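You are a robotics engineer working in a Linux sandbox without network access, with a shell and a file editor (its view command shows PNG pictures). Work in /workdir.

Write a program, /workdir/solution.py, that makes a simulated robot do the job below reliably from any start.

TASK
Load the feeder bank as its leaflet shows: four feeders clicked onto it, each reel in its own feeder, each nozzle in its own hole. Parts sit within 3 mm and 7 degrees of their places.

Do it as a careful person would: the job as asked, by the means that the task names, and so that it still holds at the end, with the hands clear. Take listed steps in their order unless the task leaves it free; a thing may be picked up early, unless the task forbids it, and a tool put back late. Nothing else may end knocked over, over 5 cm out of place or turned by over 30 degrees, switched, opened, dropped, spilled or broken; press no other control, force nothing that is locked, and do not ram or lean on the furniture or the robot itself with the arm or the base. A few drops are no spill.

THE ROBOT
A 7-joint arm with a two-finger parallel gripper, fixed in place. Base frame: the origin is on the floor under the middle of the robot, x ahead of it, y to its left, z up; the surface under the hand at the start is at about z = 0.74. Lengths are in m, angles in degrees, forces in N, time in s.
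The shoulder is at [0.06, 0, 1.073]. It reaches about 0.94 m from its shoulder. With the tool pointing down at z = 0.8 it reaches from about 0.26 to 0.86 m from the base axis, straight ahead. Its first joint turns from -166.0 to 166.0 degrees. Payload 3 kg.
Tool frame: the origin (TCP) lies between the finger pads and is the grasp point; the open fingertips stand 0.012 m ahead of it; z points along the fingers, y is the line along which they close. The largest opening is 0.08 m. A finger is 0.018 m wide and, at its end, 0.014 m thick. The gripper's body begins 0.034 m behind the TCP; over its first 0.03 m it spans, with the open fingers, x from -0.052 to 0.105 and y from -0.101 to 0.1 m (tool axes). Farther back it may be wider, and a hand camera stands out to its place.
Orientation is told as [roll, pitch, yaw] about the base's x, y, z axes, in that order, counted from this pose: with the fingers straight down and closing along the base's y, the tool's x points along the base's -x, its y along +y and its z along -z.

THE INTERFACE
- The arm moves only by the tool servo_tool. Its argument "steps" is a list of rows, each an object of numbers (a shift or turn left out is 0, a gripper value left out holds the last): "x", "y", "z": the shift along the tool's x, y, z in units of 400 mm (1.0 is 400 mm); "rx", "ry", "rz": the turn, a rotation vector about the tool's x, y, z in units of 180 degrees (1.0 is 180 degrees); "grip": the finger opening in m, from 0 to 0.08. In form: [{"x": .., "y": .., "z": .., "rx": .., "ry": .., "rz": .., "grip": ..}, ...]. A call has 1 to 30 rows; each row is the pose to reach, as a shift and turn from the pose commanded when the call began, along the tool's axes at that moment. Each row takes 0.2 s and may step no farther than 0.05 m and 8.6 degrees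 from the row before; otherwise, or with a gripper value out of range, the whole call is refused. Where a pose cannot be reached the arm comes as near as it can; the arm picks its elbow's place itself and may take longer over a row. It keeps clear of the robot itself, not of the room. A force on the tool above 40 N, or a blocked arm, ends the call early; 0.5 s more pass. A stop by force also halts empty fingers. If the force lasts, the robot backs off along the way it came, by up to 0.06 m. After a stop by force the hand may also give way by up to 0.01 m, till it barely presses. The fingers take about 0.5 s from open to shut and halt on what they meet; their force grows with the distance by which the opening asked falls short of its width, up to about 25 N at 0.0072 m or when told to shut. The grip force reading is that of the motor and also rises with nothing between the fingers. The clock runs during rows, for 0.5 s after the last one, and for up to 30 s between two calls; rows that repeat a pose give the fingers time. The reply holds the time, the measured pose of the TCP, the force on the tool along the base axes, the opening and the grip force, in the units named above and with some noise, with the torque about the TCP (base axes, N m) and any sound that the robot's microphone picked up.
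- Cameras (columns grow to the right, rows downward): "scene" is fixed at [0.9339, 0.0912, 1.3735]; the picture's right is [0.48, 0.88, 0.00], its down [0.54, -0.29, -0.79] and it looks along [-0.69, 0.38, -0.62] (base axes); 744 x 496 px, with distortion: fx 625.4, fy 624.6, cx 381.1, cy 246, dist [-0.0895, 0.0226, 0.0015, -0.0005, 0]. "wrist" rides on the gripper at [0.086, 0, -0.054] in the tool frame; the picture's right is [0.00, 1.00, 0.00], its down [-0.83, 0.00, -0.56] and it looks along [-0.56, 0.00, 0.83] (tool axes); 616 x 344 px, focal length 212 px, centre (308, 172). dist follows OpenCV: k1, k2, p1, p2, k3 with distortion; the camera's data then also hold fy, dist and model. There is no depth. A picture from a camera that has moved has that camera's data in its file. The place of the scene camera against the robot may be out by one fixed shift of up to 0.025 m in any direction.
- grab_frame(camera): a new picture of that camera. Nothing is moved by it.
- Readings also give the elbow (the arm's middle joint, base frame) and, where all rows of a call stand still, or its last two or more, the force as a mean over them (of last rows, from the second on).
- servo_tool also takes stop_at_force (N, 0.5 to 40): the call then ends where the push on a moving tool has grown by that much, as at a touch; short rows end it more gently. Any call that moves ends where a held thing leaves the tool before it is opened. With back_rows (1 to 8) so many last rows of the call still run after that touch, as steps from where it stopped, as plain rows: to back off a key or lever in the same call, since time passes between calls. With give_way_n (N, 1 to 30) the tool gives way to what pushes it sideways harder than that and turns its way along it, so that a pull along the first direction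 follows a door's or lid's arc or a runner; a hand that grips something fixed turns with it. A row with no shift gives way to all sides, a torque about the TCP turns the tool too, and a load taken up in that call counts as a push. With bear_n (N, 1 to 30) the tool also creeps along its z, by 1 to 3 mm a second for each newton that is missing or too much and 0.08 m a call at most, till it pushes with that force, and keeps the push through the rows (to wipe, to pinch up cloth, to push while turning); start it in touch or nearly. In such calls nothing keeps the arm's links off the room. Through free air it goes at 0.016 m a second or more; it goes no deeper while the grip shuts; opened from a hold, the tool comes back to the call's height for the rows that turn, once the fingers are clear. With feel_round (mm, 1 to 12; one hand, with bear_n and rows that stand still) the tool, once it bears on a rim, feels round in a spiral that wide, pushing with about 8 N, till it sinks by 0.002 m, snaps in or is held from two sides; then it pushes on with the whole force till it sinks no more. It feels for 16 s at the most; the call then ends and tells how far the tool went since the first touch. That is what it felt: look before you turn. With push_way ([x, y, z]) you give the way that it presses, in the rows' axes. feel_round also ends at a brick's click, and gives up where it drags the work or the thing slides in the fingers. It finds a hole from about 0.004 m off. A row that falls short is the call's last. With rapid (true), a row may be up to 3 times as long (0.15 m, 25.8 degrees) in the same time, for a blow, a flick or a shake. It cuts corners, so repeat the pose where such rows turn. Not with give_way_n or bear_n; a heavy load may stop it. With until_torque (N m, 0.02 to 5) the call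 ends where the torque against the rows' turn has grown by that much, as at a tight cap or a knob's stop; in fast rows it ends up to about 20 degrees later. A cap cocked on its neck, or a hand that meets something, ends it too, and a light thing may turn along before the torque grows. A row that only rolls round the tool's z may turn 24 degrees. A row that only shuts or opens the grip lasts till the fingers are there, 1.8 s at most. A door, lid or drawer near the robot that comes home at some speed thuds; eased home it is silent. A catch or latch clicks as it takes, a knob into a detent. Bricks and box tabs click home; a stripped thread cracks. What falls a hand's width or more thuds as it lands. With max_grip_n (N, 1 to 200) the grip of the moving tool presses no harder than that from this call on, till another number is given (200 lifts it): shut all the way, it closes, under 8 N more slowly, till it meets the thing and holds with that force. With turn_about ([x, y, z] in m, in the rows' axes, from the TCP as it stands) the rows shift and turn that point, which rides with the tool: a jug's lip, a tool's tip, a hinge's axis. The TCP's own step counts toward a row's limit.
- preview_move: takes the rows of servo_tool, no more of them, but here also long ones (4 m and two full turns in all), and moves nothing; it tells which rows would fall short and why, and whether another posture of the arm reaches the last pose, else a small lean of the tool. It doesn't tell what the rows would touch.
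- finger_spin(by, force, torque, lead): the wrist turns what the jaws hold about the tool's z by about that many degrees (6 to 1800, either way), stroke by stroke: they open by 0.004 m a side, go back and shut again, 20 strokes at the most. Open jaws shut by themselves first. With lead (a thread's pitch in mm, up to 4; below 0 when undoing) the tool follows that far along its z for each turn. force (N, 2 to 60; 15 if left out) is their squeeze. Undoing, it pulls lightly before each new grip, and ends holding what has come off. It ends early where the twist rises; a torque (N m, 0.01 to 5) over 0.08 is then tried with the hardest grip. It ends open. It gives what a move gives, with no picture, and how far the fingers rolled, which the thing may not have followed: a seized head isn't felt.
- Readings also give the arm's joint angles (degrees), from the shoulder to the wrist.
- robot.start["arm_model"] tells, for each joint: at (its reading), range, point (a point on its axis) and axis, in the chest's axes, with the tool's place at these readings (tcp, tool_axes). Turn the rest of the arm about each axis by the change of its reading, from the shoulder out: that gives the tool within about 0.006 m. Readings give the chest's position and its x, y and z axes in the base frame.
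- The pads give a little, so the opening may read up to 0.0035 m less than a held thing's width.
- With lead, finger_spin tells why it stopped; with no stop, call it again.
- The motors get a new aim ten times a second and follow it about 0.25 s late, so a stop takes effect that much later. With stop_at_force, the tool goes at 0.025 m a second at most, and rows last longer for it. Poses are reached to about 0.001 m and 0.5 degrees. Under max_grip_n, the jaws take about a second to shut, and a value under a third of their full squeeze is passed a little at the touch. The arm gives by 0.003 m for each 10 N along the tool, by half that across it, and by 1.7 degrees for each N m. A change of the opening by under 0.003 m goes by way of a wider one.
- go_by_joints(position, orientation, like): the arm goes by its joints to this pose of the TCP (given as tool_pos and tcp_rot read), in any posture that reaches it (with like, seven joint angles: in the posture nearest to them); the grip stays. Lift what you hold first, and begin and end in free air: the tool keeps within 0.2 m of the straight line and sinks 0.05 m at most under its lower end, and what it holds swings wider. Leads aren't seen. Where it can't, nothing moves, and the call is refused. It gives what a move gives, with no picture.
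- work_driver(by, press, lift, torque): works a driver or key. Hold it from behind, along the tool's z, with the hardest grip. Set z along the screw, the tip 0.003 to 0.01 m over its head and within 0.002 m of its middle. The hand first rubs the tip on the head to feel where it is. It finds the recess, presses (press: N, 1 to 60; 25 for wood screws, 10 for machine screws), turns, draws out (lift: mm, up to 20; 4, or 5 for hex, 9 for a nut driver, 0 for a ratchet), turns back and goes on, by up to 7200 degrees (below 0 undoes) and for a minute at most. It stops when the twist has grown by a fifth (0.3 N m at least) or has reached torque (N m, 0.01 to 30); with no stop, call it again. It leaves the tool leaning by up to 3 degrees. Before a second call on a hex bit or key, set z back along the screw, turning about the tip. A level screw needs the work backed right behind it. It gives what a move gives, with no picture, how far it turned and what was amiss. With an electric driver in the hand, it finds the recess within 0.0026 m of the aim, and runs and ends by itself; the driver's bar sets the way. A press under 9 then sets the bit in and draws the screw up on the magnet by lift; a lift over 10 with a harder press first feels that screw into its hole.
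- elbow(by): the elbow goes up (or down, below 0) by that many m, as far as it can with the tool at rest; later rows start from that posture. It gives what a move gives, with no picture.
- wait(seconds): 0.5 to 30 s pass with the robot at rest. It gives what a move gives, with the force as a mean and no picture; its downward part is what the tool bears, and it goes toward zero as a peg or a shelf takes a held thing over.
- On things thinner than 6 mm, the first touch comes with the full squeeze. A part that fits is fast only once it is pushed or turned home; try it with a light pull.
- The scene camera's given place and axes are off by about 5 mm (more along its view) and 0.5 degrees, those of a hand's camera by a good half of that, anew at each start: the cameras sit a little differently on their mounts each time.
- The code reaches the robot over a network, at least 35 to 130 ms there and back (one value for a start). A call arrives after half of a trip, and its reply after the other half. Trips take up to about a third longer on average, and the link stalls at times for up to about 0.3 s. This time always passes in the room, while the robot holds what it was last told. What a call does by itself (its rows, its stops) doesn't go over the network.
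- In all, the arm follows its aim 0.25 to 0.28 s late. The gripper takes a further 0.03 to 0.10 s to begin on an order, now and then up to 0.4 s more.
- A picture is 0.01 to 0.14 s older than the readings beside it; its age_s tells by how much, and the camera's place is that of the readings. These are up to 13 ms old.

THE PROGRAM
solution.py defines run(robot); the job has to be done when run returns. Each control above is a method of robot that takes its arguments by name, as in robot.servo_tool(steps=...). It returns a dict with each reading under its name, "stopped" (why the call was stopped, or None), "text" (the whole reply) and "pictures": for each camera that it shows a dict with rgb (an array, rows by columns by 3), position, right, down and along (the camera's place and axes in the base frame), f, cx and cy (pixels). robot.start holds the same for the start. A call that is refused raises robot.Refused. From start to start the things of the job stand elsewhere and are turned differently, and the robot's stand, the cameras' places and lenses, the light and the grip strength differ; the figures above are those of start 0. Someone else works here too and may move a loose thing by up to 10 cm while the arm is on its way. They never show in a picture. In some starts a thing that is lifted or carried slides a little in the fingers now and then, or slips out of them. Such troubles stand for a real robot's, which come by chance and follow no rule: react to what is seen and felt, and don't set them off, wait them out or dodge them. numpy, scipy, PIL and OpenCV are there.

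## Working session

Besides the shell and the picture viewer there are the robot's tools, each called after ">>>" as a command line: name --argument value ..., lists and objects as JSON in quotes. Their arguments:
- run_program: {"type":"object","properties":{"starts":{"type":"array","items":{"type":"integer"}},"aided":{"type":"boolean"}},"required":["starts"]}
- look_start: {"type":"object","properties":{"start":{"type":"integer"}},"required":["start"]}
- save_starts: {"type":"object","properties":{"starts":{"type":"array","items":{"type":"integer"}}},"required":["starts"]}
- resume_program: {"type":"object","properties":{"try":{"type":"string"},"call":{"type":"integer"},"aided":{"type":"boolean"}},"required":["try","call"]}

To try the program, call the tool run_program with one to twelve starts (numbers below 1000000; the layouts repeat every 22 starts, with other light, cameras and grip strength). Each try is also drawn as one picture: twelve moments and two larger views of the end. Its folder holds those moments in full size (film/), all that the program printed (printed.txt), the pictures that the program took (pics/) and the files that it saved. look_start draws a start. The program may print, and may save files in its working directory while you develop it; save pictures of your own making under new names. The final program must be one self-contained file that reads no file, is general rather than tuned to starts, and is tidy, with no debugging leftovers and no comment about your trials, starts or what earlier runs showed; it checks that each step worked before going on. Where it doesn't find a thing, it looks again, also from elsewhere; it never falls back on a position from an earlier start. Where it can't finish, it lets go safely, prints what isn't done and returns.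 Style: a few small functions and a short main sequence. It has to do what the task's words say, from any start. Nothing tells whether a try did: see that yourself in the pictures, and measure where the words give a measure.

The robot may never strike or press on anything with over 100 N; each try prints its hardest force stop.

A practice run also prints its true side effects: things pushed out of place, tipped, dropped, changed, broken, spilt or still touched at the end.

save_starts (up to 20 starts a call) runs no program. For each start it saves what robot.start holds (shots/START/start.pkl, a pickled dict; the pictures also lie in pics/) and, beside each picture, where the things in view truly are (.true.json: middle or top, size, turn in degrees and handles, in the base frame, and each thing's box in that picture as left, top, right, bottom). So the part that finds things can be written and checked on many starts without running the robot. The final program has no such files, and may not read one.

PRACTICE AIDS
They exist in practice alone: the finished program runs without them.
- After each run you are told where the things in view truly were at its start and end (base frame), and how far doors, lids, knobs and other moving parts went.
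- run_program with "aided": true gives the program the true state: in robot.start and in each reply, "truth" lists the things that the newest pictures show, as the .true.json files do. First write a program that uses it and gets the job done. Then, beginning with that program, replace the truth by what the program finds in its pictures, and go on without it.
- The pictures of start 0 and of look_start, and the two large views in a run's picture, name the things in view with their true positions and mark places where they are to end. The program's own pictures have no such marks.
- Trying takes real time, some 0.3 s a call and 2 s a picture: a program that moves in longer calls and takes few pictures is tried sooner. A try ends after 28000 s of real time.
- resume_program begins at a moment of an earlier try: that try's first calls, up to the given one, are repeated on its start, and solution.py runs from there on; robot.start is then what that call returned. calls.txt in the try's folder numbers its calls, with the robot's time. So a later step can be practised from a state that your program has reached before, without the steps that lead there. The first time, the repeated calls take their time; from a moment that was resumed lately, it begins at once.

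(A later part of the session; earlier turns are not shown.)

```bash
cd /workdir; ls; wc -l dev/*.py; cat build.sh; cat dev/geo.py dev/boxes.py dev/kin.py
```

```text
__pycache__
body.py
build.sh
cal4.npy
col.py
col2.py
dat.py
dev
devlib.py
dims.py
lay.py
meas.py
meas2.py
meas3.py
mont.py
pics
pv.py
rect.py
runs
shots
show.py
solution.py
start0
t1.py
t10.py
t11.py
t2.py
t3.py
t4.py
t5.py
t6.py
t7.py
t8.py
t9.py
top.py
v
vv.py
  106 dev/arm.py
   33 dev/boxes.py
   60 dev/collect.py
   32 dev/exp1.py
   24 dev/exp2.py
   14 dev/exp3.py
   55 dev/exp4.py
   49 dev/geo.py
  166 dev/job.py
   59 dev/kin.py
  109 dev/plan.py
  142 dev/scene.py
  197 dev/see.py
   83 dev/shapes.py
   68 dev/trace.py
 1197 total
cd /workdir/dev; cat geo.py boxes.py kin.py arm.py shapes.py see.py scene.py plan.py job.py $1 > ../solution.py; python3 -m py_compile ../solution.py
import contextlib
import itertools
import re
import warnings
from collections import Counter, namedtuple

import cv2
import numpy as np
from scipy.spatial.transform import Rotation

MM = 0.001
TABLE = 0.74


def shift(x=0.0, y=0.0, z=0.0):
    pose = np.eye(4)
    pose[:3, 3] = x, y, z
    return pose


def turn(x=0.0, y=0.0, z=0.0):
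    """The turn by a rotation vector in degrees."""
    pose = np.eye(4)
    pose[:3, :3] = cv2.Rodrigues(np.radians([float(x), float(y), float(z)]))[0]
    return pose


def inv(pose):
    return np.linalg.inv(pose)


def apply(pose, points):
    return np.asarray(points) @ pose[:3, :3].T + pose[:3, 3]


def rotvec(pose):
    return np.degrees(cv2.Rodrigues(pose[:3, :3])[0][:, 0])


def heading(vector):
    return np.degrees(np.arctan2(vector[1], vector[0]))


def level(pose, rest):
    """The pose set flat on the table, resting in a given way."""
    return shift(*pose[:2, 3], TABLE) @ turn(z=heading(pose[:3, 0])) @ rest


DOWN = turn(y=180)


def box(x, y, z):
    """A box between the given limits (mm), as a pose whose axes are as long as its half sides."""
    limits = np.array([x, y, z], float) * MM
    return shift(*limits.mean(1)) @ np.diag([*np.ptp(limits, axis=1) / 2, 1])


def gaps(these, those, exact=30):
    """How far (mm) each of these boxes stays from the nearest of those; only a lower bound beyond `exact`."""
    a, b = np.array(these)[:, None, :3], np.array(those)[None, :, :3]
    apart = (np.abs(a[..., 3] - b[..., 3]) - np.abs(a[..., :3]).sum(-1) - np.abs(b[..., :3]).sum(-1)).max(-1)
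    i, j = np.nonzero(apart < exact * MM)
    a, b = a[i, 0].swapaxes(1, 2), b[0, j].swapaxes(1, 2)
    sides = np.concatenate([a[:, :3], b[:, :3]], 1)
    axes = np.concatenate([sides, np.cross(a[:, :3, None], b[:, None, :3]).reshape(-1, 9, 3)], 1)
    axes /= np.linalg.norm(axes, axis=2, keepdims=True) + 1e-15
    spans = np.abs(axes @ sides.swapaxes(1, 2)).sum(2)
    apart[i, j] = np.where(spans > 1e-4, np.abs(axes @ (b - a)[:, 3, :, None])[..., 0] - spans, -1).max(1)
    return apart.min(1) / MM


TABLE_TOP = shift(z=TABLE) @ box((-1500, 1500), (-1500, 1500), (-500, 0))
HAND = [box((-24, 24), (-101, 101), (-65, -34)), box((-32, 32), (-105, 105), (-150, -65)),
        box((-52, -24), (-19, 19), (-80, -34)), box((66, 106), (-17, 17), (-80, -35)),
        box((24, 80), (-8, 8), (-105, -58)), box((-55, 55), (-60, 60), (-200, -100)),
        box((-70, 70), (-70, 70), (-290, -170))]


def fingers(opening):
    half = opening / MM / 2
    return [box((-9, 9), (side * half, side * (half + thick)), length)
            for side in (-1, 1) for thick, length in ((14, (-8, 12)), (19, (-18, -8)), (27, (-34, -18)))]


class Chain:
    """The arm's kinematics, from the model that the robot gives."""

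    def __init__(self, start):
        model = start["arm_model"]
        chest = shift(*start["chest position"])
        chest[:3, :3] = np.transpose(start["chest axes"])
        self.zero = np.array(model["at"])
        self.low, self.high = np.transpose(model["range"]) + [[3], [-3]]
        self.points = np.c_[apply(chest, model["point"]), np.ones(7)]
        self.axes = np.array(model["axis"]) @ chest[:3, :3].T
        self.axes /= np.linalg.norm(self.axes, axis=1, keepdims=True)
        self.twists = np.zeros((7, 4, 4))
        self.twists[:, :3, :3] = np.cross(np.eye(3), self.axes[:, None])
        self.twists[:, :3, 3] = np.cross(self.points[:, :3], self.axes)
        self.tool = chest @ shift(*model["tcp"])
        self.tool[:3, :3] = Rotation.from_matrix(chest[:3, :3] @ np.transpose(model["tool_axes"])).as_matrix()

    def forward(self, joints):
        """The tool's pose, and a point on each joint's axis and that axis."""
        angles = np.radians(joints - self.zero)[:, None, None]
        steps = np.eye(4) + np.sin(angles) * self.twists + (1 - np.cos(angles)) * self.twists @ self.twists
        links = np.array(list(itertools.accumulate(steps, np.matmul)))[:, :3]
        return (np.r_[links[-1], [[0, 0, 0, 1]]] @ self.tool, (links @ self.points[..., None])[..., 0],
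                (links[..., :3] @ self.axes[..., None])[..., 0])

    def solve(self, goal, near=None):
        """Joint angles for a tool pose, elbow up or close to `near`; None if out of reach."""
        bearing = heading(goal[:3, 3] - self.points[0, :3])
        roll = bearing - heading(goal[:3, 1]) + 90
        middle = (self.low[6] + self.high[6]) / 2
        joints = np.array([bearing, 20, 0, 115, 0, 50, (roll - middle + 180) % 360 - 180 + middle] if near is None else near)
        for _ in range(40):
            joints = np.clip(joints, self.low, self.high)
            pose, points, axes = self.forward(joints)
            error = np.r_[(goal - pose)[:3, 3] / MM, 3 * rotvec(goal @ inv(pose))]
            if np.abs(error).max() < 0.05:
                return joints
            ease = np.array([.3, 1, .2, 1, .4, 1, 1]) * np.clip(self.slack(joints) / 15, 0.1, 1)
            slope = np.r_[np.radians(np.cross(axes, pose[:3, 3] - points)).T / MM, 3 * axes.T] * ease
            step = ease * (slope.T @ np.linalg.solve(slope @ slope.T + 0.01 * np.eye(6), error))
            joints = joints + step / max(1, np.abs(step).max() / 25)
        return None

    def slack(self, joints):
        return np.minimum(joints - self.low, self.high - joints)

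    def forearm(self, joints):
        elbow, wrist = self.forward(joints)[1][[3, 5]]
        frame = shift(*elbow)
        frame[:3, :3] = np.linalg.svd([wrist - elbow])[2].T
        length = (wrist - elbow) @ frame[:3, 0] / MM
        return frame @ box((0, length + 60 * np.sign(length)), (-70, 70), (-70, 70))

    def strain(self, joints):
        """Grows as the joints near their limits and the elbow straightens."""
        return np.maximum(1 - self.slack(joints) / 15, 0).sum() + max(0, 55 - joints[3]) / 10 + abs(joints[2]) / 90
```

```bash
cd /workdir; cat dev/arm.py dev/shapes.py
```

```text
class Trouble(Exception):
    """A step did not work out."""


class Arm:
    """Moves the tool and keeps track of what it holds."""

    GIVE = np.array([0.15, 0.15, 0.3]) * MM

    def __init__(self, robot):
        self.robot, self.chain, self.sounds = robot, Chain(robot.start), []
        self.held = self.grasp = self.origin = None
        self.note(robot.start)

    def note(self, reply):
        self.pose = shift(*reply["tool_pos"])
        self.pose[:3, :3] = Rotation.from_euler("xyz", reply["tcp_rot"], degrees=True).as_matrix()
        self.pose = self.pose @ DOWN
        self.opening, self.force = reply["gripper_width"], np.array(reply["force"])
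        self.joints, self.stopped = np.array(reply["joint angles"]), reply["stopped"]
        self.sounds += re.findall(r"\b(?:snap|click|pop)\b", " ".join(re.findall("heard.*", reply["text"])))
        if self.held:
            self.held.pose = self.pose @ inv(self.grasp.pose)
            if abs(self.opening - self.grasp.width) > 4 * MM or "left the tool" in (self.stopped or ""):
                lost, self.held = self.held, None
                raise Trouble(f"the {lost.name} is not between the fingers")

    def bulk(self):
        """The boxes that ride with the tool, in its frame."""
        return HAND + fingers(self.opening) + (self.held.boxes(inv(self.grasp.pose)) if self.held else [])

    def jump(self, goal, joints=None):
        """Goes to a pose by the joints, which lands more exactly than a straight line does."""
        joints = self.chain.solve(goal, self.joints) if joints is None else joints
        if joints is None:
            raise Trouble("a pose is out of reach")
        with warnings.catch_warnings(action="ignore"):
            angles = Rotation.from_matrix((goal @ DOWN)[:3, :3]).as_euler("xyz", degrees=True)
        self.note(self.robot.go_by_joints(position=goal[:3, 3].tolist(), orientation=angles.tolist(),
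                                          like=joints.tolist()))
        if self.stopped:
            raise Trouble("the arm was stopped on its way")

    def creep(self, goal, step=0.005):
        """Goes straight to a pose in short exact steps, and tells whether nothing was in the way."""
        way = (goal - self.pose)[:3, 3]
        for left in np.linspace(1, 0, int(np.linalg.norm(way) / step + 0.9) + 1)[1:]:
            self.jump(shift(*-way * left) @ goal)
            if np.linalg.norm(self.force) > 6:
                return False
        return True

    def slide(self, way, step=0.005, **options):
        """Shifts the tool smoothly along a way given in the base's axes, and tells whether it ran to its end."""
        count = min(29, int(np.linalg.norm(way) / step)) + 1
        row = np.array(way) @ self.pose[:3, :3] / 0.4 / count
        self.note(self.robot.servo_tool(steps=[dict(zip("xyz", (row * k).tolist())) for k in range(1, count + 1)],
                                        **options))
        return not self.stopped

    def press(self, force, radius):
        """Bears down, feeling round for the hole if it lands on a rim."""
        self.note(self.robot.servo_tool(steps=[{}] * 10, bear_n=force, feel_round=radius,
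                                        push_way=(-self.pose[2, :3]).tolist()))

    def ease(self, load):
        """Takes all strain off the arm but a downward load (N)."""
        axes = self.pose[:3, :3]
        self.slide(axes @ (self.GIVE * ((self.force - [0, 0, load]) @ axes)))

    def grip(self, opening):
        self.note(self.robot.servo_tool(steps=[{"grip": float(min(opening, 0.08))}] * 2))

    def raised(self, pose, height, near):
        """The pose lifted to a height, drawn in as far as the reach demands, and its joint angles."""
        for inward in np.arange(0, 0.15, 0.02):
            lifted = shift(*-inward * pose[:2, 3], max(height - pose[2, 3], 0)) @ pose
            joints = self.chain.solve(lifted, near)
            if joints is not None:
                return lifted, joints
        raise Trouble("the hand cannot be raised")

    def clears(self, start, end, obstacles):
        """Whether the swing between two postures keeps well clear of the obstacles."""
        riding = self.bulk()
        for joints in np.linspace(start, end, int(np.abs(end - start).max() / 2) + 2):
            pose = self.chain.forward(joints)[0]
            if gaps([pose @ part for part in riding] + [self.chain.forearm(joints)], obstacles).min() < 25:
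                return False
        return True

    def travel(self, goal, obstacles):
        """Goes up as far as the obstacles demand, across, and down to a pose in free air."""
        posture = self.chain.solve(goal)
        for height in np.arange(0.84, 1.25, 0.03):
            (top, start), (over, end) = self.raised(self.pose, height, self.joints), self.raised(goal, height, posture)
            if self.clears(start, end, obstacles + [TABLE_TOP]):
                self.creep(top, 0.06)
                for joints in np.linspace(start, end, int(np.abs(end - start).max() / 45) + 2)[1:]:
                    self.jump(self.chain.forward(joints)[0], joints)
                if self.creep(goal, 0.04):
                    return
                break
        raise Trouble("the way is blocked")


# marks: convex parts, each with the channel that shows its outline; boxes: its bulk; rests: how it can lie on a level
Shape = namedtuple("Shape", "marks boxes rests")


def block(x, y, z):
    return np.array(list(itertools.product(x, y, z)), float) * MM


def disc(radius, z, x=0, y=0):
    rim = radius * np.exp(1j * np.radians(np.arange(0, 360, 10)))
    return np.array([(x + p.real, y + p.imag, height) for height in z for p in rim]) * MM


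def slab(width, depth, height):
    size = (-width / 2, width / 2), (-depth / 2, depth / 2), (-height, 0)
    return Shape([("grey", block(*size)), ("dark", block(*size))], [box(*size)], [shift(z=height * MM)])


def reel(colour):
    return Shape([(colour, apply(turn(y=90), disc(50, flange))) for flange in ((-5.5, -4.5), (4.5, 5.5))],
                 [box((-5.5, 5.5), (-10, 10), (-10, 10))]
                 + [turn(x=angle) @ box((-5.5, 5.5), (-47, 47), (-20, 20)) for angle in range(0, 180, 45)],
                 [shift(z=0.051), shift(z=0.0055) @ turn(y=90)])


def nozzle(colour):
    return Shape([(colour, disc(7.8, (10, 18))), ("light", disc(4, (31,))), ("dark", np.r_[disc(1, (0,)), disc(3, (10,))])],
                 [box((-7, 7), (-7, 7), (10, 18)), box((-4, 4), (-4, 4), (6, 32)), box((-2, 2), (-2, 2), (0, 6))],
                 [np.eye(4), shift(y=0.016, z=0.008) @ turn(x=90)])


LANES = (-54, -18, 18, 54)
SIDES = (-1, 1)
LEAN = turn(x=-28.4)
SHAPES = {
    "bank": Shape([("grey", block((-78, 78), (-95, 95), (0,)))]
                  + [("dark", disc(radius, (0,), x, -79)) for x in (-24, 24) for radius in (7.8, 2.8)]
                  + [("dark", disc(radius, (0,), x, y)) for x in LANES for radius, y in ((2.6, -42), (1.8, 58))],
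                  [box((-78, 78), (-95, 95), (-22, 0))], [shift(z=0.022)]),
    "leaflet": Shape([("white", apply(LEAN, block((-210, 210), (0,), (0, 297))))],
                     [LEAN @ box((-210, 210), (0, 4), (0, 297)), LEAN @ box((-210, 210), (0, 90), (0, 220))], [np.eye(4)]),
    "feeder stand": slab(140, 170, 13),
    "reel stand": slab(136, 186, 23),
    "feeder": Shape([("light", block((-4.5, 4.5), (-71.2, -41), (46,)))]
                    + [("dark", block((side * 8.4,), (-75, -32.7), (12.5, 45.5))) for side in SIDES]
                    + [("grey", block((side * 9,), (-74.5, 76), (0, 44.5))) for side in SIDES]
                    + [("light", block((side * 7.3, side * 9.2), (-33, 76), (43.5,))) for side in SIDES],
                    [box((-9, 9), (-75, 76), (0, 44)), box((-8.5, 8.5), (-76, -33), (12, 46))]
                    + [box((-2.5, 2.5), (y - 2.5, y + 2.5), (-8, 0)) for y in (-55, 45)],
                    [shift(z=0.076) @ turn(x=-90) @ shift(z=-0.022)]
                    + [shift(z=0.009) @ turn(y=side * 90) @ shift(z=-0.022) for side in SIDES]),
    **{colour + " reel": reel(colour) for colour in ("blue", "red", "yellow", "white")},
    **{colour + " nozzle": nozzle(colour) for colour in ("green", "orange")},
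}


PLACES = ([("feeder", shift(x * MM, 0.013)) for x in (-18, 18, -54, 54)]
          + [(colour + " reel", shift(x * MM, 0.033, 0.062))
             for colour, x in (("white", -18), ("blue", -54), ("yellow", 54), ("red", 18))]
          + [(colour + " nozzle", shift(x * MM, -0.079, -0.010)) for colour, x in (("green", -24), ("orange", 24))])


def marks(shape, pose):
    """The shape's marks in a pose. A feeder's metal side shows bright only while it faces up."""
    found = shape.marks
    if shape is SHAPES["feeder"] and abs(pose[2, 0]) > 0.7:
        side = (9 * np.sign(pose[2, 0]),)
        found = found[1:5] + [("light", block(side, (-32, 76), (0, 44.5))), ("light", block(side, (-74.5, -32), (0, 12)))]
    return [(channel, apply(pose, corners)) for channel, corners in found]


class Thing:
    def __init__(self, name, pose):
        self.name, self.kind, self.shape, self.pose = name, name.split()[-1], SHAPES[name], pose
        self.support = self.in_view = 0

    def boxes(self, pose=None):
        return [(self.pose if pose is None else pose) @ part for part in self.shape.boxes]

    def middle(self):
        return self.boxes()[0][:3, 3]
```

```bash
cd /workdir; cat dev/see.py dev/scene.py
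```

```text
MAT = np.array([0.665, 0.935, 0.79])
HUES = {"red": (20, 12, 0.15), "orange": (57, 8, 0.2), "yellow": (78, 7, 0.25), "green": (168, 12, 0.38),
        "blue": (255, 20, 0.1)}
CHROMA = np.array([1 + 0.5j, -1 + 0.5j, -1j])


def mat_colour(rgb):
    """The colour of the green mat in this light; None if little of it shows."""
    green = np.abs(np.log(rgb + 8.0) @ CHROMA + 0.33) < 0.2
    return np.median(rgb[green], 0) if green.mean() > 0.03 else None


def channels(rgb, mat):
    """Brightness and how much each pixel looks like each colour, with the mat as the reference."""
    log = np.log(cv2.GaussianBlur(rgb.astype("f4"), (0, 0), 0.5) * (MAT / mat) + 0.065)
    light, chroma = log.mean(-1) / 0.35, log @ CHROMA
    found = {"light": light, "dark": -light, "grey": np.clip(1.15 - np.abs(chroma) / 0.27, 0, 1),
             "mat": np.clip(2 - np.abs(chroma + 0.33) / 0.06, 0, 1),
             "white": np.clip(1.6 - np.abs(chroma - 0.02 - 0.1j) / 0.06, 0, 1) * np.clip(light + 2.5, 0, 1)}
    for name, (hue, width, least) in HUES.items():
        off = np.abs(np.angle(chroma * np.exp(-1j * np.radians(hue)), deg=True))
        found[name] = np.clip((np.abs(chroma) - least) / 0.3, 0, 1) * np.clip(2 - off / width, 0, 1)
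    return {name: image.astype("f4") for name, image in found.items()}


class View:
    """A picture from the hand's camera, blank where the hand is in the way."""

    def __init__(self, picture, hand, mat):
        self.given = shift(*picture["position"])
        self.given[:3, :3] = np.transpose([picture[axis] for axis in ("right", "down", "along")])
        self.pose, self.focal = self.given, picture["f"]
        self.centre = np.array([picture["cx"], picture["cy"]]) - 0.5
        self.images = channels(picture["rgb"], mat)
        blank = np.zeros(picture["rgb"].shape[:2], "u1")
        for part in hand:
            corners = self.project(apply(part, block(*[(-1000, 1000)] * 3)))
            cv2.fillConvexPoly(blank, cv2.convexHull(corners.astype("i4")), 1)
        blank[-24:] = 1
        for image in self.images.values():
            image[cv2.dilate(blank, np.ones((9, 9))) > 0] = np.nan

    def project(self, points):
        local = apply(inv(self.pose), points)
        return (self.focal * local[..., :2] / np.maximum(local[..., 2:], 0.005) + self.centre).astype("f4")

    def sample(self, channel, points):
        return cv2.remap(self.images[channel], self.project(points), None, cv2.INTER_LINEAR, borderValue=np.nan)

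    def flatten(self, channel, cells, size):
        """The channel on a plane, given as the matrix that takes (column, row, 1) to a point in the room."""
        lens = np.c_[np.eye(3, 2) * self.focal, [*self.centre, 1]]
        return cv2.warpPerspective(self.images[channel], lens @ inv(self.pose)[:3] @ cells, (size, size),
                                   flags=cv2.INTER_LINEAR | cv2.WARP_INVERSE_MAP, borderValue=np.nan)


def hidden(points, eye, boxes):
    """Which points lie behind one of the boxes."""
    boxes = np.array(boxes)
    back = inv(boxes)
    reach = np.maximum(1 - 1.2 * MM / np.linalg.norm(boxes[:, :3, :3], axis=1), 0.1)[:, None]
    start = points @ back[:, :3, :3].swapaxes(1, 2) + back[:, None, :3, 3]
    way = (eye - points) @ back[:, :3, :3].swapaxes(1, 2) + 1e-12
    ends = np.sort([(-reach - start) / way, (reach - start) / way], axis=0)
    return (np.maximum(ends[0].max(-1), 0) < np.minimum(ends[1].min(-1), 1)).any(0)


def outline(corners, eye, spacing):
    """Points along a convex part's outline as seen from the eye, and the way inward at each."""
    rays = corners - eye
    frame = np.linalg.svd(rays.mean(0)[None])[2]
    flat = rays @ frame[1:].T / np.abs(rays @ frame[:1].T)
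    ring = corners[cv2.convexHull(flat.astype("f4"), returnPoints=False)[:, 0]]
    sides = np.roll(ring, -1, 0) - ring
    lengths = np.linalg.norm(sides, axis=1)
    count = int(np.clip(lengths.sum() / spacing, 8, 60))
    along = np.interp((np.arange(count) + 0.5) / count * lengths.sum(), np.r_[0, lengths.cumsum()], range(len(ring) + 1))
    side = along.astype(int)
    points = ring[side] + sides[side] * (along % 1)[:, None]
    inward = np.cross(sides[side], points - eye)
    inward *= np.sign(((corners.mean(0) - points) * inward).sum(1, keepdims=True) + 1e-18)
    return points, inward / np.linalg.norm(inward, axis=1, keepdims=True)


def edges(thing, view, others, reach):
    """Rows of: a point of the outline, the way inward, how far that way the picture has the edge, its strength."""
    eye, rows, steps = view.pose[:3, 3], [], np.linspace(-1, 1, 21)
    for channel, corners in marks(thing.shape, thing.pose):
        points, inward = outline(corners, eye, 3 * MM)
        pixel = np.linalg.norm(points - eye, axis=1) / view.focal
        span = np.maximum(reach, 2.5 * pixel)
        line = points[:, None] + inward[:, None] * (span[:, None] * steps)[..., None]
        tap = (inward * np.maximum(pixel, reach / 5)[:, None])[:, None]
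        rise = view.sample(channel, line + tap) - view.sample(channel, line - tap)
        weight = np.nan_to_num(np.maximum(rise, 0) + 1e-6) * (1 - 0.6 * steps ** 2)
        near = np.abs(steps - steps[weight.argmax(1), None]) < 0.35
        peak = np.nan_to_num(np.maximum(rise, 0) + 1e-6) ** 2 * near
        offset = span * (peak @ steps) / (peak.sum(1) + 1e-20)
        strength = np.clip(np.where(near, rise, -1).max(1) / 0.7, 0, 1)
        rows.append(np.c_[points, inward, offset, strength, pixel][np.isfinite(rise[:, 7:14]).all(1)])
    rows = np.concatenate(rows)
    rows[:, 7] = np.nan_to_num(rows[:, 7])
    return rows[~hidden(rows[:, :3], eye, thing.boxes() + others)]


def nudge(step):
    return shift(*step[:3]) @ turn(*np.degrees(step[3:]))


FLAT = (20, 20, 0.3, 0.1, 0.1, 15)
FREE = (20, 20, 5, 5, 5, 15)


def fit(thing, views, others, spread=FLAT, reach=8, mount_spread=(0,) * 6, frame=np.eye(4)):
    """Moves the thing onto its edges in the views, and returns the share of its outline that they confirm.

    The spreads (mm, degrees) tell how far the thing, along the frame's axes, and the camera's mount may be off.
    """
    scale = np.r_[spread, mount_spread] * np.tile(np.repeat([MM, np.radians(1)], 3), 2)
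    middle = shift(*thing.middle() - frame[:3, 3]) @ frame
    start, mount, state = thing.pose, inv(views[0].given) @ views[0].pose, np.zeros(12)
    for span in np.geomspace(reach, 1.5, 5) * MM:
        rows = [edges(thing, view, others, span) for view in views]
        slopes = []
        for view, seen in zip(views, rows):
            points, inward, axes = seen[:, :3], seen[:, 3:6], view.pose[:3, :3]
            slopes.append(np.c_[inward @ frame[:3, :3], np.cross(points - thing.middle(), inward) @ frame[:3, :3],
                                -inward @ axes, -np.cross(points - view.pose[:3, 3], inward) @ axes])
        offset, strength, pixel = np.concatenate(rows)[:, 6:].T
        slopes, step = np.concatenate(slopes) * scale, np.zeros(12)
        for noise in np.geomspace(np.maximum(span, pixel), np.maximum(span / 4, pixel / 2), 5):
            weight = strength ** 2 / (1 + ((offset - slopes @ step) / noise) ** 2) ** 2 / (2 * noise) ** 2
            step = np.linalg.solve(slopes.T * weight @ slopes + np.eye(12), slopes.T @ (weight * offset) - state)
        state += step
        thing.pose = middle @ nudge((state * scale)[:6]) @ inv(middle) @ start
        for view in views:
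            view.pose = view.given @ mount @ nudge((state * scale)[6:])
    close = np.abs(offset - slopes @ step) < np.maximum(pixel, MM)
    thing.support, thing.in_view = (strength * close).sum() / (len(offset) + 15), len(offset)
    return thing.support


class Map:
    """The views laid over one another on level planes round a point of the table."""

    CELL = 3 * MM
    MARGIN = 84

    def __init__(self, views, centre, radius):
        self.views, self.planes, self.size = views, {}, int(2 * radius / self.CELL)
        self.corner = np.array([centre[0] - radius, centre[1] - radius, TABLE])
        self.reachable = np.hypot(*np.indices((self.size,) * 2) * self.CELL + self.corner[:2, None, None]) < 1.0

    def plane(self, channel, level):
        if (channel, level) not in self.planes:
            origin = self.corner + np.array([-self.MARGIN, -self.MARGIN, level]) * self.CELL
            cells = np.c_[[0, self.CELL, 0, 0], [self.CELL, 0, 0, 0], [*origin, 1]]
            layers = np.array([view.flatten(channel, cells, self.size + 2 * self.MARGIN) for view in self.views])
            self.planes[channel, level] = np.nansum(layers, 0) / np.maximum(np.isfinite(layers).sum(0, "f4"), 1)
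        return self.planes[channel, level]

    def window(self, channel, i, j, level):
        i, j = i + self.MARGIN, j + self.MARGIN
        return self.plane(channel, level)[i:i + self.size, j:j + self.size]

    def guesses(self, shape, rest, count, others):
        """The likeliest poses, clear of the other boxes, of a shape that rests in a given way."""
        names, pairs = [], []
        for eye in np.array([(0, 0, 4), (2, 1, 3), (-1, 2, 3), (-2, -1, 3), (1, -2, 3)]) * 0.1:
            for channel, corners in marks(shape, rest):
                points, inward = outline(corners, eye, 20 * MM)
                depth = np.minimum(((corners.mean(0) - points) * inward).sum(1, keepdims=True), 3.5 * MM)
                seen = ~hidden(points, eye, [rest @ part for part in shape.boxes]) & (points[:, 2] < 0.12)
                pairs += list(np.stack([points + depth * inward, points - 3.5 * MM * inward], 1)[seen])
                names += [channel] * seen.sum()
        pairs, found = np.array(pairs), []
        chosen = np.linspace(0, len(names) - 1, 100).astype(int)
        for yaw in np.linspace(0, 360, int(np.abs(pairs[..., :2]).max() / MM) // 4 * 4, endpoint=False):
            cells = np.round(apply(turn(z=yaw), pairs) / self.CELL).astype(int).tolist()
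            score = sum(np.minimum(self.window(names[k], *cells[k][0]) - self.window(names[k], *cells[k][1]), 0.7)
                        for k in chosen)
            peaks = np.argwhere((score == cv2.dilate(score, np.ones((7, 7)))) & self.reachable)
            for i, j in peaks[np.argsort(-score[tuple(peaks.T)])[:3 * count]]:
                found.append((score[i, j], shift(*self.corner + [i * self.CELL, j * self.CELL, 0]) @ turn(z=yaw) @ rest))
        kept = []
        for _, pose in sorted(found, key=lambda entry: -entry[0]):
            if len(kept) < count and not any(alike(pose, other, 0.015, 25) for other in kept):
                if gaps([pose @ shape.boxes[0]], others + [TABLE_TOP])[0] > -8:
                    kept.append(pose)
        return kept


def alike(pose, other, distance, angle):
    move = inv(pose) @ other
    return np.linalg.norm(move[:3, 3]) < distance and np.trace(move) - 2 > 2 * np.cos(np.radians(angle))


STOCK = {"bank": 1, "leaflet": 1, "feeder stand": 1, "reel stand": 1, **Counter(name for name, _ in PLACES)}
SURE = {"bank": 0.45, "leaflet": 0.35, "stand": 0.44, "feeder": 0.5, "reel": 0.42, "nozzle": 0.42}
SLOTS = {"feeder": ("feeder stand", shift()), "reel": ("reel stand", shift(y=0.031, z=0.03))}
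RING = [(0.52, -25, 0), (0.52, 0, 0), (0.52, 25, 0), (0.74, 18, 180), (0.74, 0, 180), (0.74, -18, 180)]
MOUNT = (5, 5, 8, 0.5, 0.5, 0.5)
UNSEEN = shift(z=TABLE) @ box((-1500, 1500), (-1500, 1500), (0, 280))
LENS = np.array([0.086, 0, -0.054])


def overhead(radius, bearing, yaw=0):
    return turn(z=bearing) @ shift(radius, 0, TABLE + 0.33) @ turn(z=yaw) @ DOWN


class Scene:
    """The things on the table, as the hand's camera has shown them."""

    def __init__(self, arm):
        self.arm, self.things, self.views = arm, [], []
        self.bank = self.map = self.mount = self.mat = None

    def named(self, name):
        return [thing for thing in self.things if thing.name == name]

    def bulk(self, *but):
        return [part for thing in self.things if thing not in but for part in thing.boxes()]

    def snap(self):
        picture = self.arm.robot.grab_frame(camera="wrist")["pictures"]["wrist"]
        if self.mat is None:
            self.mat = mat_colour(picture["rgb"])
        view = View(picture, [self.arm.pose @ part for part in fingers(self.arm.opening)],
                    MAT * 150 if self.mat is None else self.mat)
        if self.mount is not None:
            view.pose = view.given @ self.mount
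        return view

    def look_from(self, poses, obstacles):
        """Views from those of the poses that the hand can get to."""
        for pose in poses:
            if self.arm.chain.solve(pose) is not None and gaps([pose @ part for part in HAND], obstacles).min() > 30:
                self.arm.travel(pose, obstacles)
                yield self.snap()

    def sweep(self):
        """Looks along the table, outward from the hand's bearing, until the bank shows."""
        bearing, shape = heading(self.arm.pose[:3, 3]), SHAPES["bank"]
        poses = [overhead(radius, bearing + offset) for radius in (0.58, 0.74) for offset in (0, -35, 35, -70, 70)]
        for view in self.look_from(poses, [UNSEEN]):
            for guess in Map([view], self.arm.pose[:2, 3], 0.33).guesses(shape, shape.rests[0], 3, []):
                bank = Thing("bank", guess)
                if fit(bank, [view], [], (20, 20, 10, 0.5, 0.5, 15)) > SURE["bank"]:
                    return Thing("bank", level(bank.pose, shape.rests[0]))
        raise Trouble("the bank is not to be seen")

    def calibrate(self):
        """Works out how the camera sits on the hand: from the bank seen from afar, then from close by."""
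        fit(self.bank, self.views, [], FLAT, 10, MOUNT)
        self.find("leaflet", [])
        poses = [shift(*self.bank.pose[:3, 3]) @ turn(z=heading(self.bank.middle()) + yaw) @ turn(y=pitch) @ DOWN
                 @ shift(z=-0.18) for yaw, pitch in ((180, 0), (90, 30), (-90, 30), (0, 30))]
        obstacles = self.bulk() + [shift(z=-0.13 if self.things else 0) @ UNSEEN]
        self.views += itertools.islice(self.look_from(poses, obstacles), 3)
        for reach in (6, 3):
            fit(self.bank, self.views, [], FLAT, reach, MOUNT)
        self.mount = inv(self.views[0].given) @ self.views[0].pose
        self.map = Map(self.views, self.bank.pose[:2, 3], 0.46)

    def slots(self, name):
        """The poses in which the bank and the stands would hold a part."""
        poses = [self.bank.pose @ place for part, place in PLACES if part == name]
        stand, place = SLOTS.get(name.split()[-1], (None, None))
        return poses + [holder.pose @ turn(z=yaw) @ shift(x * MM) @ place
                        for holder in self.named(stand) for yaw in (0, 180) for x in (-51, -17, 17, 51)]

    def accept(self, name, poses, spread, stale, doubt=1.0):
        """Takes in the best of these poses that the views bear out."""
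        candidates = [Thing(name, pose) for pose in poses]
        for thing in candidates:
            fit(thing, self.views, self.bulk() + stale, spread)
        for thing in sorted(candidates, key=lambda thing: -thing.support):
            free = gaps(thing.boxes()[:1], self.bulk() + [TABLE_TOP])[0] > -4
            if free and thing.support > doubt * SURE[thing.kind] and name in self.missing():
                self.things.append(thing)

    def find(self, name, before):
        """Looks for the things of one name: in the slots, then where they were, on the table and on the bank."""
        shape, part = SHAPES[name], name in dict(PLACES)
        stale = [bulk for thing in before if thing.name != name and not self.named(thing.name) for bulk in thing.boxes()]
        self.accept(name, self.slots(name), FLAT, stale, 0.65)
        for height in (0, 0.022) if part else (0,):
            if name in self.missing():
                poses = [thing.pose for thing in before if thing.name == name]
                for rest in shape.rests:
                    poses += self.map.guesses(shape, shift(z=height) @ rest, 1 if name == "leaflet" else 4, self.bulk())
                self.accept(name, poses, FREE if part else FLAT, stale)

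    def missing(self):
        return [name for name, count in STOCK.items() if len(self.named(name)) < count]

    def survey(self):
        """Finds all things afresh, and looks again from elsewhere while any is missing."""
        self.arm.grip(0.08)
        self.bank = self.bank or self.sweep()
        before, self.things, self.views = self.things or [self.bank], [], []
        for twist in (0, 70, -70):
            poses = [overhead(radius, heading(self.bank.middle()) + offset, yaw + twist) for radius, offset, yaw in RING]
            self.views += self.look_from(poses, [UNSEEN])
            self.map = Map(self.views, self.bank.pose[:2, 3], 0.46)
            if self.mount is None:
                self.calibrate()
            for name in self.missing():
                self.find(name, before)
                self.bank = (self.named("bank") or [self.bank])[0]
            if not self.missing():
                return

    def confirm(self, thing, view, slack=0.005):
        """Fits a thing anew in a close view, which has to show it about where it was thought to be."""
        seen = Thing(thing.name, thing.pose)
        fit(seen, [view], self.bulk(thing), (3, 3, 0.3, 0.1, 0.1, 3), 5)
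        if seen.in_view < 12:
            return thing.pose
        if seen.support < 0.6 * SURE[thing.kind] or np.linalg.norm(seen.middle() - thing.middle()) > slack:
            raise Trouble(f"the {thing.name} is not where it should be")
        return seen.pose

    def free_spots(self, thing):
        """The roomiest points on the mat within easy reach, each with a cost."""
        mat = (self.map.window("mat", 0, 0, 0) > 0.5).astype("u1")
        room = cv2.distanceTransform(mat, cv2.DIST_L2, 5) * Map.CELL / MM
        cells = np.argwhere(room[::10, ::10] > 25) * 10
        points = self.map.corner + np.c_[cells, 0 * cells[:, 0]] * Map.CELL
        apart = gaps([shift(*point) @ box((-1, 1), (-1, 1), (0, 150)) for point in points], self.bulk(thing), 200)
        costs = 60 / np.clip(np.minimum(apart, room[tuple(cells.T)]), 1, 120) + 60 / np.clip(apart, 1, 200)
        costs += 30 * (np.hypot(*points.T[:2]) - 0.58) ** 2
        spots = []
        for k in np.argsort(costs):
            if all(np.linalg.norm(points[k] - other) > 0.05 for _, other in spots):
                spots.append((costs[k], points[k]))
        return spots[:8]
```

```bash
cd /workdir; cat dev/plan.py dev/job.py
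```

```text
Grasp = namedtuple("Grasp", "pose width cost")
Move = namedtuple("Move", "cost thing grasp goal")
BACK = 0.06
HOVER = 0.05
FLIPS = (90, -90)


def across(y, z, lean, flip):
    """The tool's pose where it grips across a thing's x axis, at y and z (mm)."""
    return shift(0, y * MM, z * MM) @ turn(x=lean) @ turn(z=flip) @ DOWN


def dip(lean):
    """How far (mm) a leaning fingertip reaches below the TCP."""
    return 12 * np.cos(np.radians(lean)) + 9 * np.sin(np.radians(abs(lean)))


def usable(name, grasps):
    return [grasp for grasp in grasps
            if gaps([grasp.pose @ part for part in HAND + fingers(grasp.width + 3 * MM)], SHAPES[name].boxes).min() > 0.3]


GRASPS = {
    "feeder": usable("feeder", [
        Grasp(across(y, z, lean, flip), 0.018, abs(y + 5) / 30 + abs(lean) / 30 + abs(z - 40) / 15 + (flip < 0) / 3)
        for y, z, lean, flip in itertools.product((-45, -25, -5, 15), (44, 40), (-30, -15, 0, 15, 30, 45), FLIPS)] + [
        Grasp(shift(z=0.0225) @ turn(y=90 * side) @ across(y, dip(lean) + lift - 9, lean, flip), 0.045,
              abs(y + 36) / 30 + abs(lean - 25) / 60 + lift / 4)
        for side, y, lean, lift, flip
        in itertools.product(SIDES, (-67, -36, -15, 10, 35, 62), (-15, 5, 18, 30), (1.5, 6, 10), FLIPS)]),
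    "reel": [Grasp(turn(x=lean) @ across(0, 41, 0, flip), 0.011, abs(lean) / 30)
             for lean in range(-45, 46, 15) for flip in FLIPS],
    "nozzle": [Grasp(turn(z=spin) @ across(-lean / 7, 19.5 + dip(lean), lean, flip), 0.008, lean / 25)
               for spin in range(0, 360, 15) for lean, flip in [(0, 90), *itertools.product((20, 40, 55), FLIPS)]],
}


def play(hand, width, others):
    """The room (m) that each open finger can leave to the thing while it keeps about as much to the others."""
    room = 0
    for trial in (1, 2, 4, 7):
        if gaps([hand @ part for part in fingers(width + (4 * trial - 3.5) * MM)], others).min() < 0:
            break
        room = trial * MM
    return room


def effort(chain, pose, grasp, others):
    """How awkward it is to hold a thing at this pose; endless where the hand does not fit or cannot reach."""
    hand, solid = pose @ grasp.pose, others + [TABLE_TOP]
    if gaps([hand @ part for part in fingers(grasp.width)], [TABLE_TOP]).min() < 0.3:
        return np.inf
    body = gaps([hand @ shift(z=-back) @ part for back in (0, BACK) for part in HAND], solid).min()
    room = body > 3 and play(hand, grasp.width, others)
    joints = chain.solve(hand) if room else None
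    backed = chain.solve(shift(z=0.02) @ hand @ shift(z=-BACK), joints) if joints is not None else None
    if backed is None:
        return np.inf
    wrist = gaps([chain.forearm(joints)] + [hand @ part for part in HAND[-2:]], solid, 60).min()
    if wrist < 12:
        return np.inf
    return MM / room + 10 / min(body, 30) + 30 / min(wrist, 60) - 0.97 + max(chain.strain(joints), chain.strain(backed))


def plan(scene, thing, goals, limit=12):
    """The cheapest move of a thing to one of the goals, which are (cost, pose); None if none is under the limit."""
    chain, others, best = scene.arm.chain, scene.bulk(thing), None
    goals = sorted(goals, key=lambda goal: goal[0])
    for grasp in sorted(GRASPS[thing.kind], key=lambda grasp: grasp.cost):
        if not goals or grasp.cost + goals[0][0] > limit:
            break
        eye = apply(thing.pose @ grasp.pose, LENS - [0, 0, BACK])
        pick_cost = grasp.cost + effort(chain, thing.pose, grasp, others) + hidden(thing.middle()[None], eye, others)[0]
        for goal_cost, goal in goals:
            if pick_cost + goal_cost < limit:
                cost = pick_cost + goal_cost + effort(chain, goal, grasp, others)
                if cost < limit:
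                    best, limit = Move(cost, thing, grasp, goal), cost - 0.15
    return best


def seats(scene, thing, place):
    """The poses in which a part fills its place; a reel is to keep its face and its turn where it can."""
    goal = scene.bank.pose @ place
    if thing.kind == "nozzle":
        return [(0, goal @ turn(z=spin)) for spin in range(0, 360, 15)]
    if thing.kind == "reel":
        facing = goal @ turn(z=180 * (thing.pose[:3, 0] @ goal[:3, 0] < 0))
        return [(flip / 60 + abs(roll) / 5, facing @ turn(z=flip) @ turn(x=roll))
                for flip in (0, 180) for roll in (0, -15, 15, -30, 30)]
    return [(0, goal)]


def stopovers(scene, thing, rest, onward):
    """Poses on free mat in which a part can wait, costed by how well it can be taken on to the onward goals."""
    chain, others = scene.arm.chain, scene.bulk(thing)
    grasps = [grasp for grasp in GRASPS[thing.kind]
              if gaps([shift(z=TABLE) @ rest @ grasp.pose @ part for part in HAND], [TABLE_TOP]).min() > 10]
    costs = [(grasp.cost + effort(chain, onward[0][1], grasp, others), grasp) for grasp in grasps]
    best = [entry for entry in sorted(costs, key=lambda entry: entry[0]) if entry[0] < np.inf][:3]
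    goals = []
    for (spot_cost, spot), yaw in itertools.product(scene.free_spots(thing), range(0, 360, 30)):
        pose = shift(*spot) @ turn(z=yaw) @ rest
        if gaps(thing.boxes(pose), others).min() > 20:
            goals.append((spot_cost + min((effort(chain, pose, grasp, others) + cost - best[0][0] for cost, grasp in best),
                                          default=0), pose))
    return goals


def enter(arm, hand, way):
    """Creeps along a way in to a pose, and tries a little to either side where it meets something."""
    for side in (0, 1, -1, 2, -2):
        aim = hand @ shift(y=side * MM)
        arm.jump(shift(*-way) @ aim)
        if arm.creep(aim):
            return
        arm.creep(shift(*-way) @ aim, 0.04)
    raise Trouble("the way in is blocked")


def pick(scene, thing, grasp):
    arm = scene.arm
    arm.grip(grasp.width + 2 * play(thing.pose @ grasp.pose, grasp.width, scene.bulk(thing)))
    arm.travel(thing.pose @ grasp.pose @ shift(z=-BACK), scene.bulk())
    thing.pose = scene.confirm(thing, scene.snap())
    hand = thing.pose @ grasp.pose
    enter(arm, hand, hand[:3, 2] * 0.03)
    arm.grip(0)
    arm.held, arm.grasp, arm.origin = thing, grasp, thing.pose
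    arm.slide([0, 0, 0.03])


def regard(scene, view):
    """Corrects the grasp if the view shows that the held thing has shifted in the fingers."""
    arm, seen = scene.arm, Thing(scene.arm.held.name, scene.arm.held.pose)
    if seen.kind != "reel":
        fit(seen, [view], [], (6, 0.5, 6, 0.3, 8, 0.3), 10, frame=arm.pose)
        if seen.support > SURE[seen.kind] and not alike(seen.pose, arm.held.pose, 0.002, 2):
            arm.grasp = arm.grasp._replace(pose=inv(seen.pose) @ arm.pose)


def bring(scene, goal):
    """Carries the held thing over a goal, checks the grasp, and gives the view from there."""
    arm = scene.arm
    arm.travel(shift(z=HOVER) @ goal @ arm.grasp.pose, scene.bulk(arm.held))
    view = scene.snap()
    regard(scene, view)
    arm.jump(shift(z=HOVER) @ goal @ arm.grasp.pose)
    return view


def lower(arm, goal):
    """Lowers the held thing until it rests at the goal."""
    enter(arm, shift(z=0.007) @ goal @ arm.grasp.pose, np.array([0, 0, 0.007 - HOVER]))
    arm.slide([0, 0, -0.016], 0.0015, stop_at_force=3)


def insert(arm, goal):
    """Presses the held thing's pins or tip home in their holes."""
    arm.creep(shift(z=0.013) @ goal @ arm.grasp.pose)
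    arm.sounds.clear()
    arm.press(*(20, 4) if arm.held.kind == "feeder" else (10, 3))
    if arm.held.kind == "feeder" and arm.sounds[-1:] not in (["snap"], ["click"]):
        raise Trouble("the feeder has not clicked in")


def release(scene, load):
    """Opens the fingers while they still push down a little, and backs off."""
    arm, thing = scene.arm, scene.arm.held
    arm.ease(load)
    arm.held = None
    arm.grip(arm.grasp.width + 2 * max(play(arm.pose, arm.grasp.width, scene.bulk(thing)), 1.5 * MM))
    arm.creep(arm.pose @ shift(z=-0.025))
    arm.creep(arm.pose @ shift(z=0.025 - BACK), 0.04)


def set_aside(scene, move):
    pick(scene, move.thing, move.grasp)
    bring(scene, move.goal)
    lower(scene.arm, move.goal)
    release(scene, 1)
    move.thing.pose = shift(*(move.thing.pose - move.goal)[:2, 3]) @ move.goal
    move.thing.pose = scene.confirm(move.thing, scene.snap())


def mount(scene, move):
    arm, thing = scene.arm, move.thing
    pick(scene, thing, move.grasp)
    scene.confirm(scene.bank, bring(scene, move.goal), 0.003)
    (lower if thing.kind == "reel" else insert)(arm, move.goal)
    release(scene, 4 if thing.kind == "feeder" else 1)
    thing.pose = move.goal
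    scene.confirm(thing, scene.snap(), 0.003)
    if thing.kind == "feeder" and arm.sounds[-1] == "pop":
        raise Trouble("the feeder came loose again")


def sits(scene, thing, index):
    name, place = PLACES[index]
    return thing.name == name and np.linalg.norm((scene.bank.pose @ place - thing.pose)[:3, 3]) < 0.0035


def fill(scene, index, done):
    """Fills one place; a part that cannot go there directly is first stood up or moved to free ground."""
    name, place = PLACES[index]
    for _ in range(3):
        loose = [thing for thing in scene.named(name) if not any(sits(scene, thing, other) for other in done)]
        for group in ([t for t in loose if t.pose[2, 2] < 0.9], [t for t in loose if t.pose[2, 2] >= 0.9]):
            direct = [move for thing in group if (move := plan(scene, thing, seats(scene, thing, place)))]
            if direct:
                return mount(scene, min(direct, key=lambda move: move.cost))
            move = next(filter(None, (detour(scene, thing, place) for thing in group)), None)
            if move:
                set_aside(scene, move)
                break
        else:
            break
    raise Trouble(f"no {name} can be taken to its place")


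def detour(scene, thing, place):
    """A move that leaves the part upright on free mat, or failing that lying there as it lies now."""
    rests = thing.shape.rests
    for rest in (rests[0], max(rests, key=lambda rest: rest[2, :3] @ thing.pose[2, :3])):
        move = plan(scene, thing, stopovers(scene, thing, rest, seats(scene, thing, place)))
        if move:
            return move


def free_nozzles(scene, done):
    """Moves aside any nozzle that the loaded bank would put out of reach."""
    for index, (name, place) in enumerate(PLACES):
        for thing in scene.named(name) if "nozzle" in name and index not in done else []:
            later = Scene(scene.arm)
            later.things = [other for other in scene.things if other.kind not in ("feeder", "reel")]
            later.things += [Thing(part, scene.bank.pose @ seat) for part, seat in PLACES if "nozzle" not in part]
            if not plan(later, thing, seats(scene, thing, place), 3) and (move := detour(scene, thing, place)):
                set_aside(scene, move)


def let_go(scene):
    """Puts back what is in the hand and backs away."""
    arm = scene.arm
    with contextlib.suppress(Trouble, arm.robot.Refused):
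        if arm.held:
            arm.slide([0, 0, 0.02])
            bring(scene, arm.origin)
            lower(arm, arm.origin)
    with contextlib.suppress(Trouble, arm.robot.Refused):
        if arm.held:
            arm.slide([0, 0, -0.06], 0.002, stop_at_force=3)
            release(scene, 1)
    arm.held = None
    arm.slide([0, 0, 0.05])


def run(robot):
    scene, done = Scene(Arm(robot)), set()
    for attempts_left in range(12, -1, -1):
        try:
            scene.survey()
            done = {index for index in done if any(sits(scene, thing, index) for thing in scene.things)}
            if len(done) == len(PLACES) or not attempts_left:
                break
            free_nozzles(scene, done)
            for index in sorted(set(range(len(PLACES))) - done):
                fill(scene, index, done)
                done.add(index)
        except (Trouble, robot.Refused) as trouble:
            print(f"Looking again: {trouble}.")
            let_go(scene)
    undone = [name for index, (name, _) in enumerate(PLACES) if index not in done]
    print("Not in place: " + ", ".join(undone) + "." if undone else "The bank is loaded.")
```

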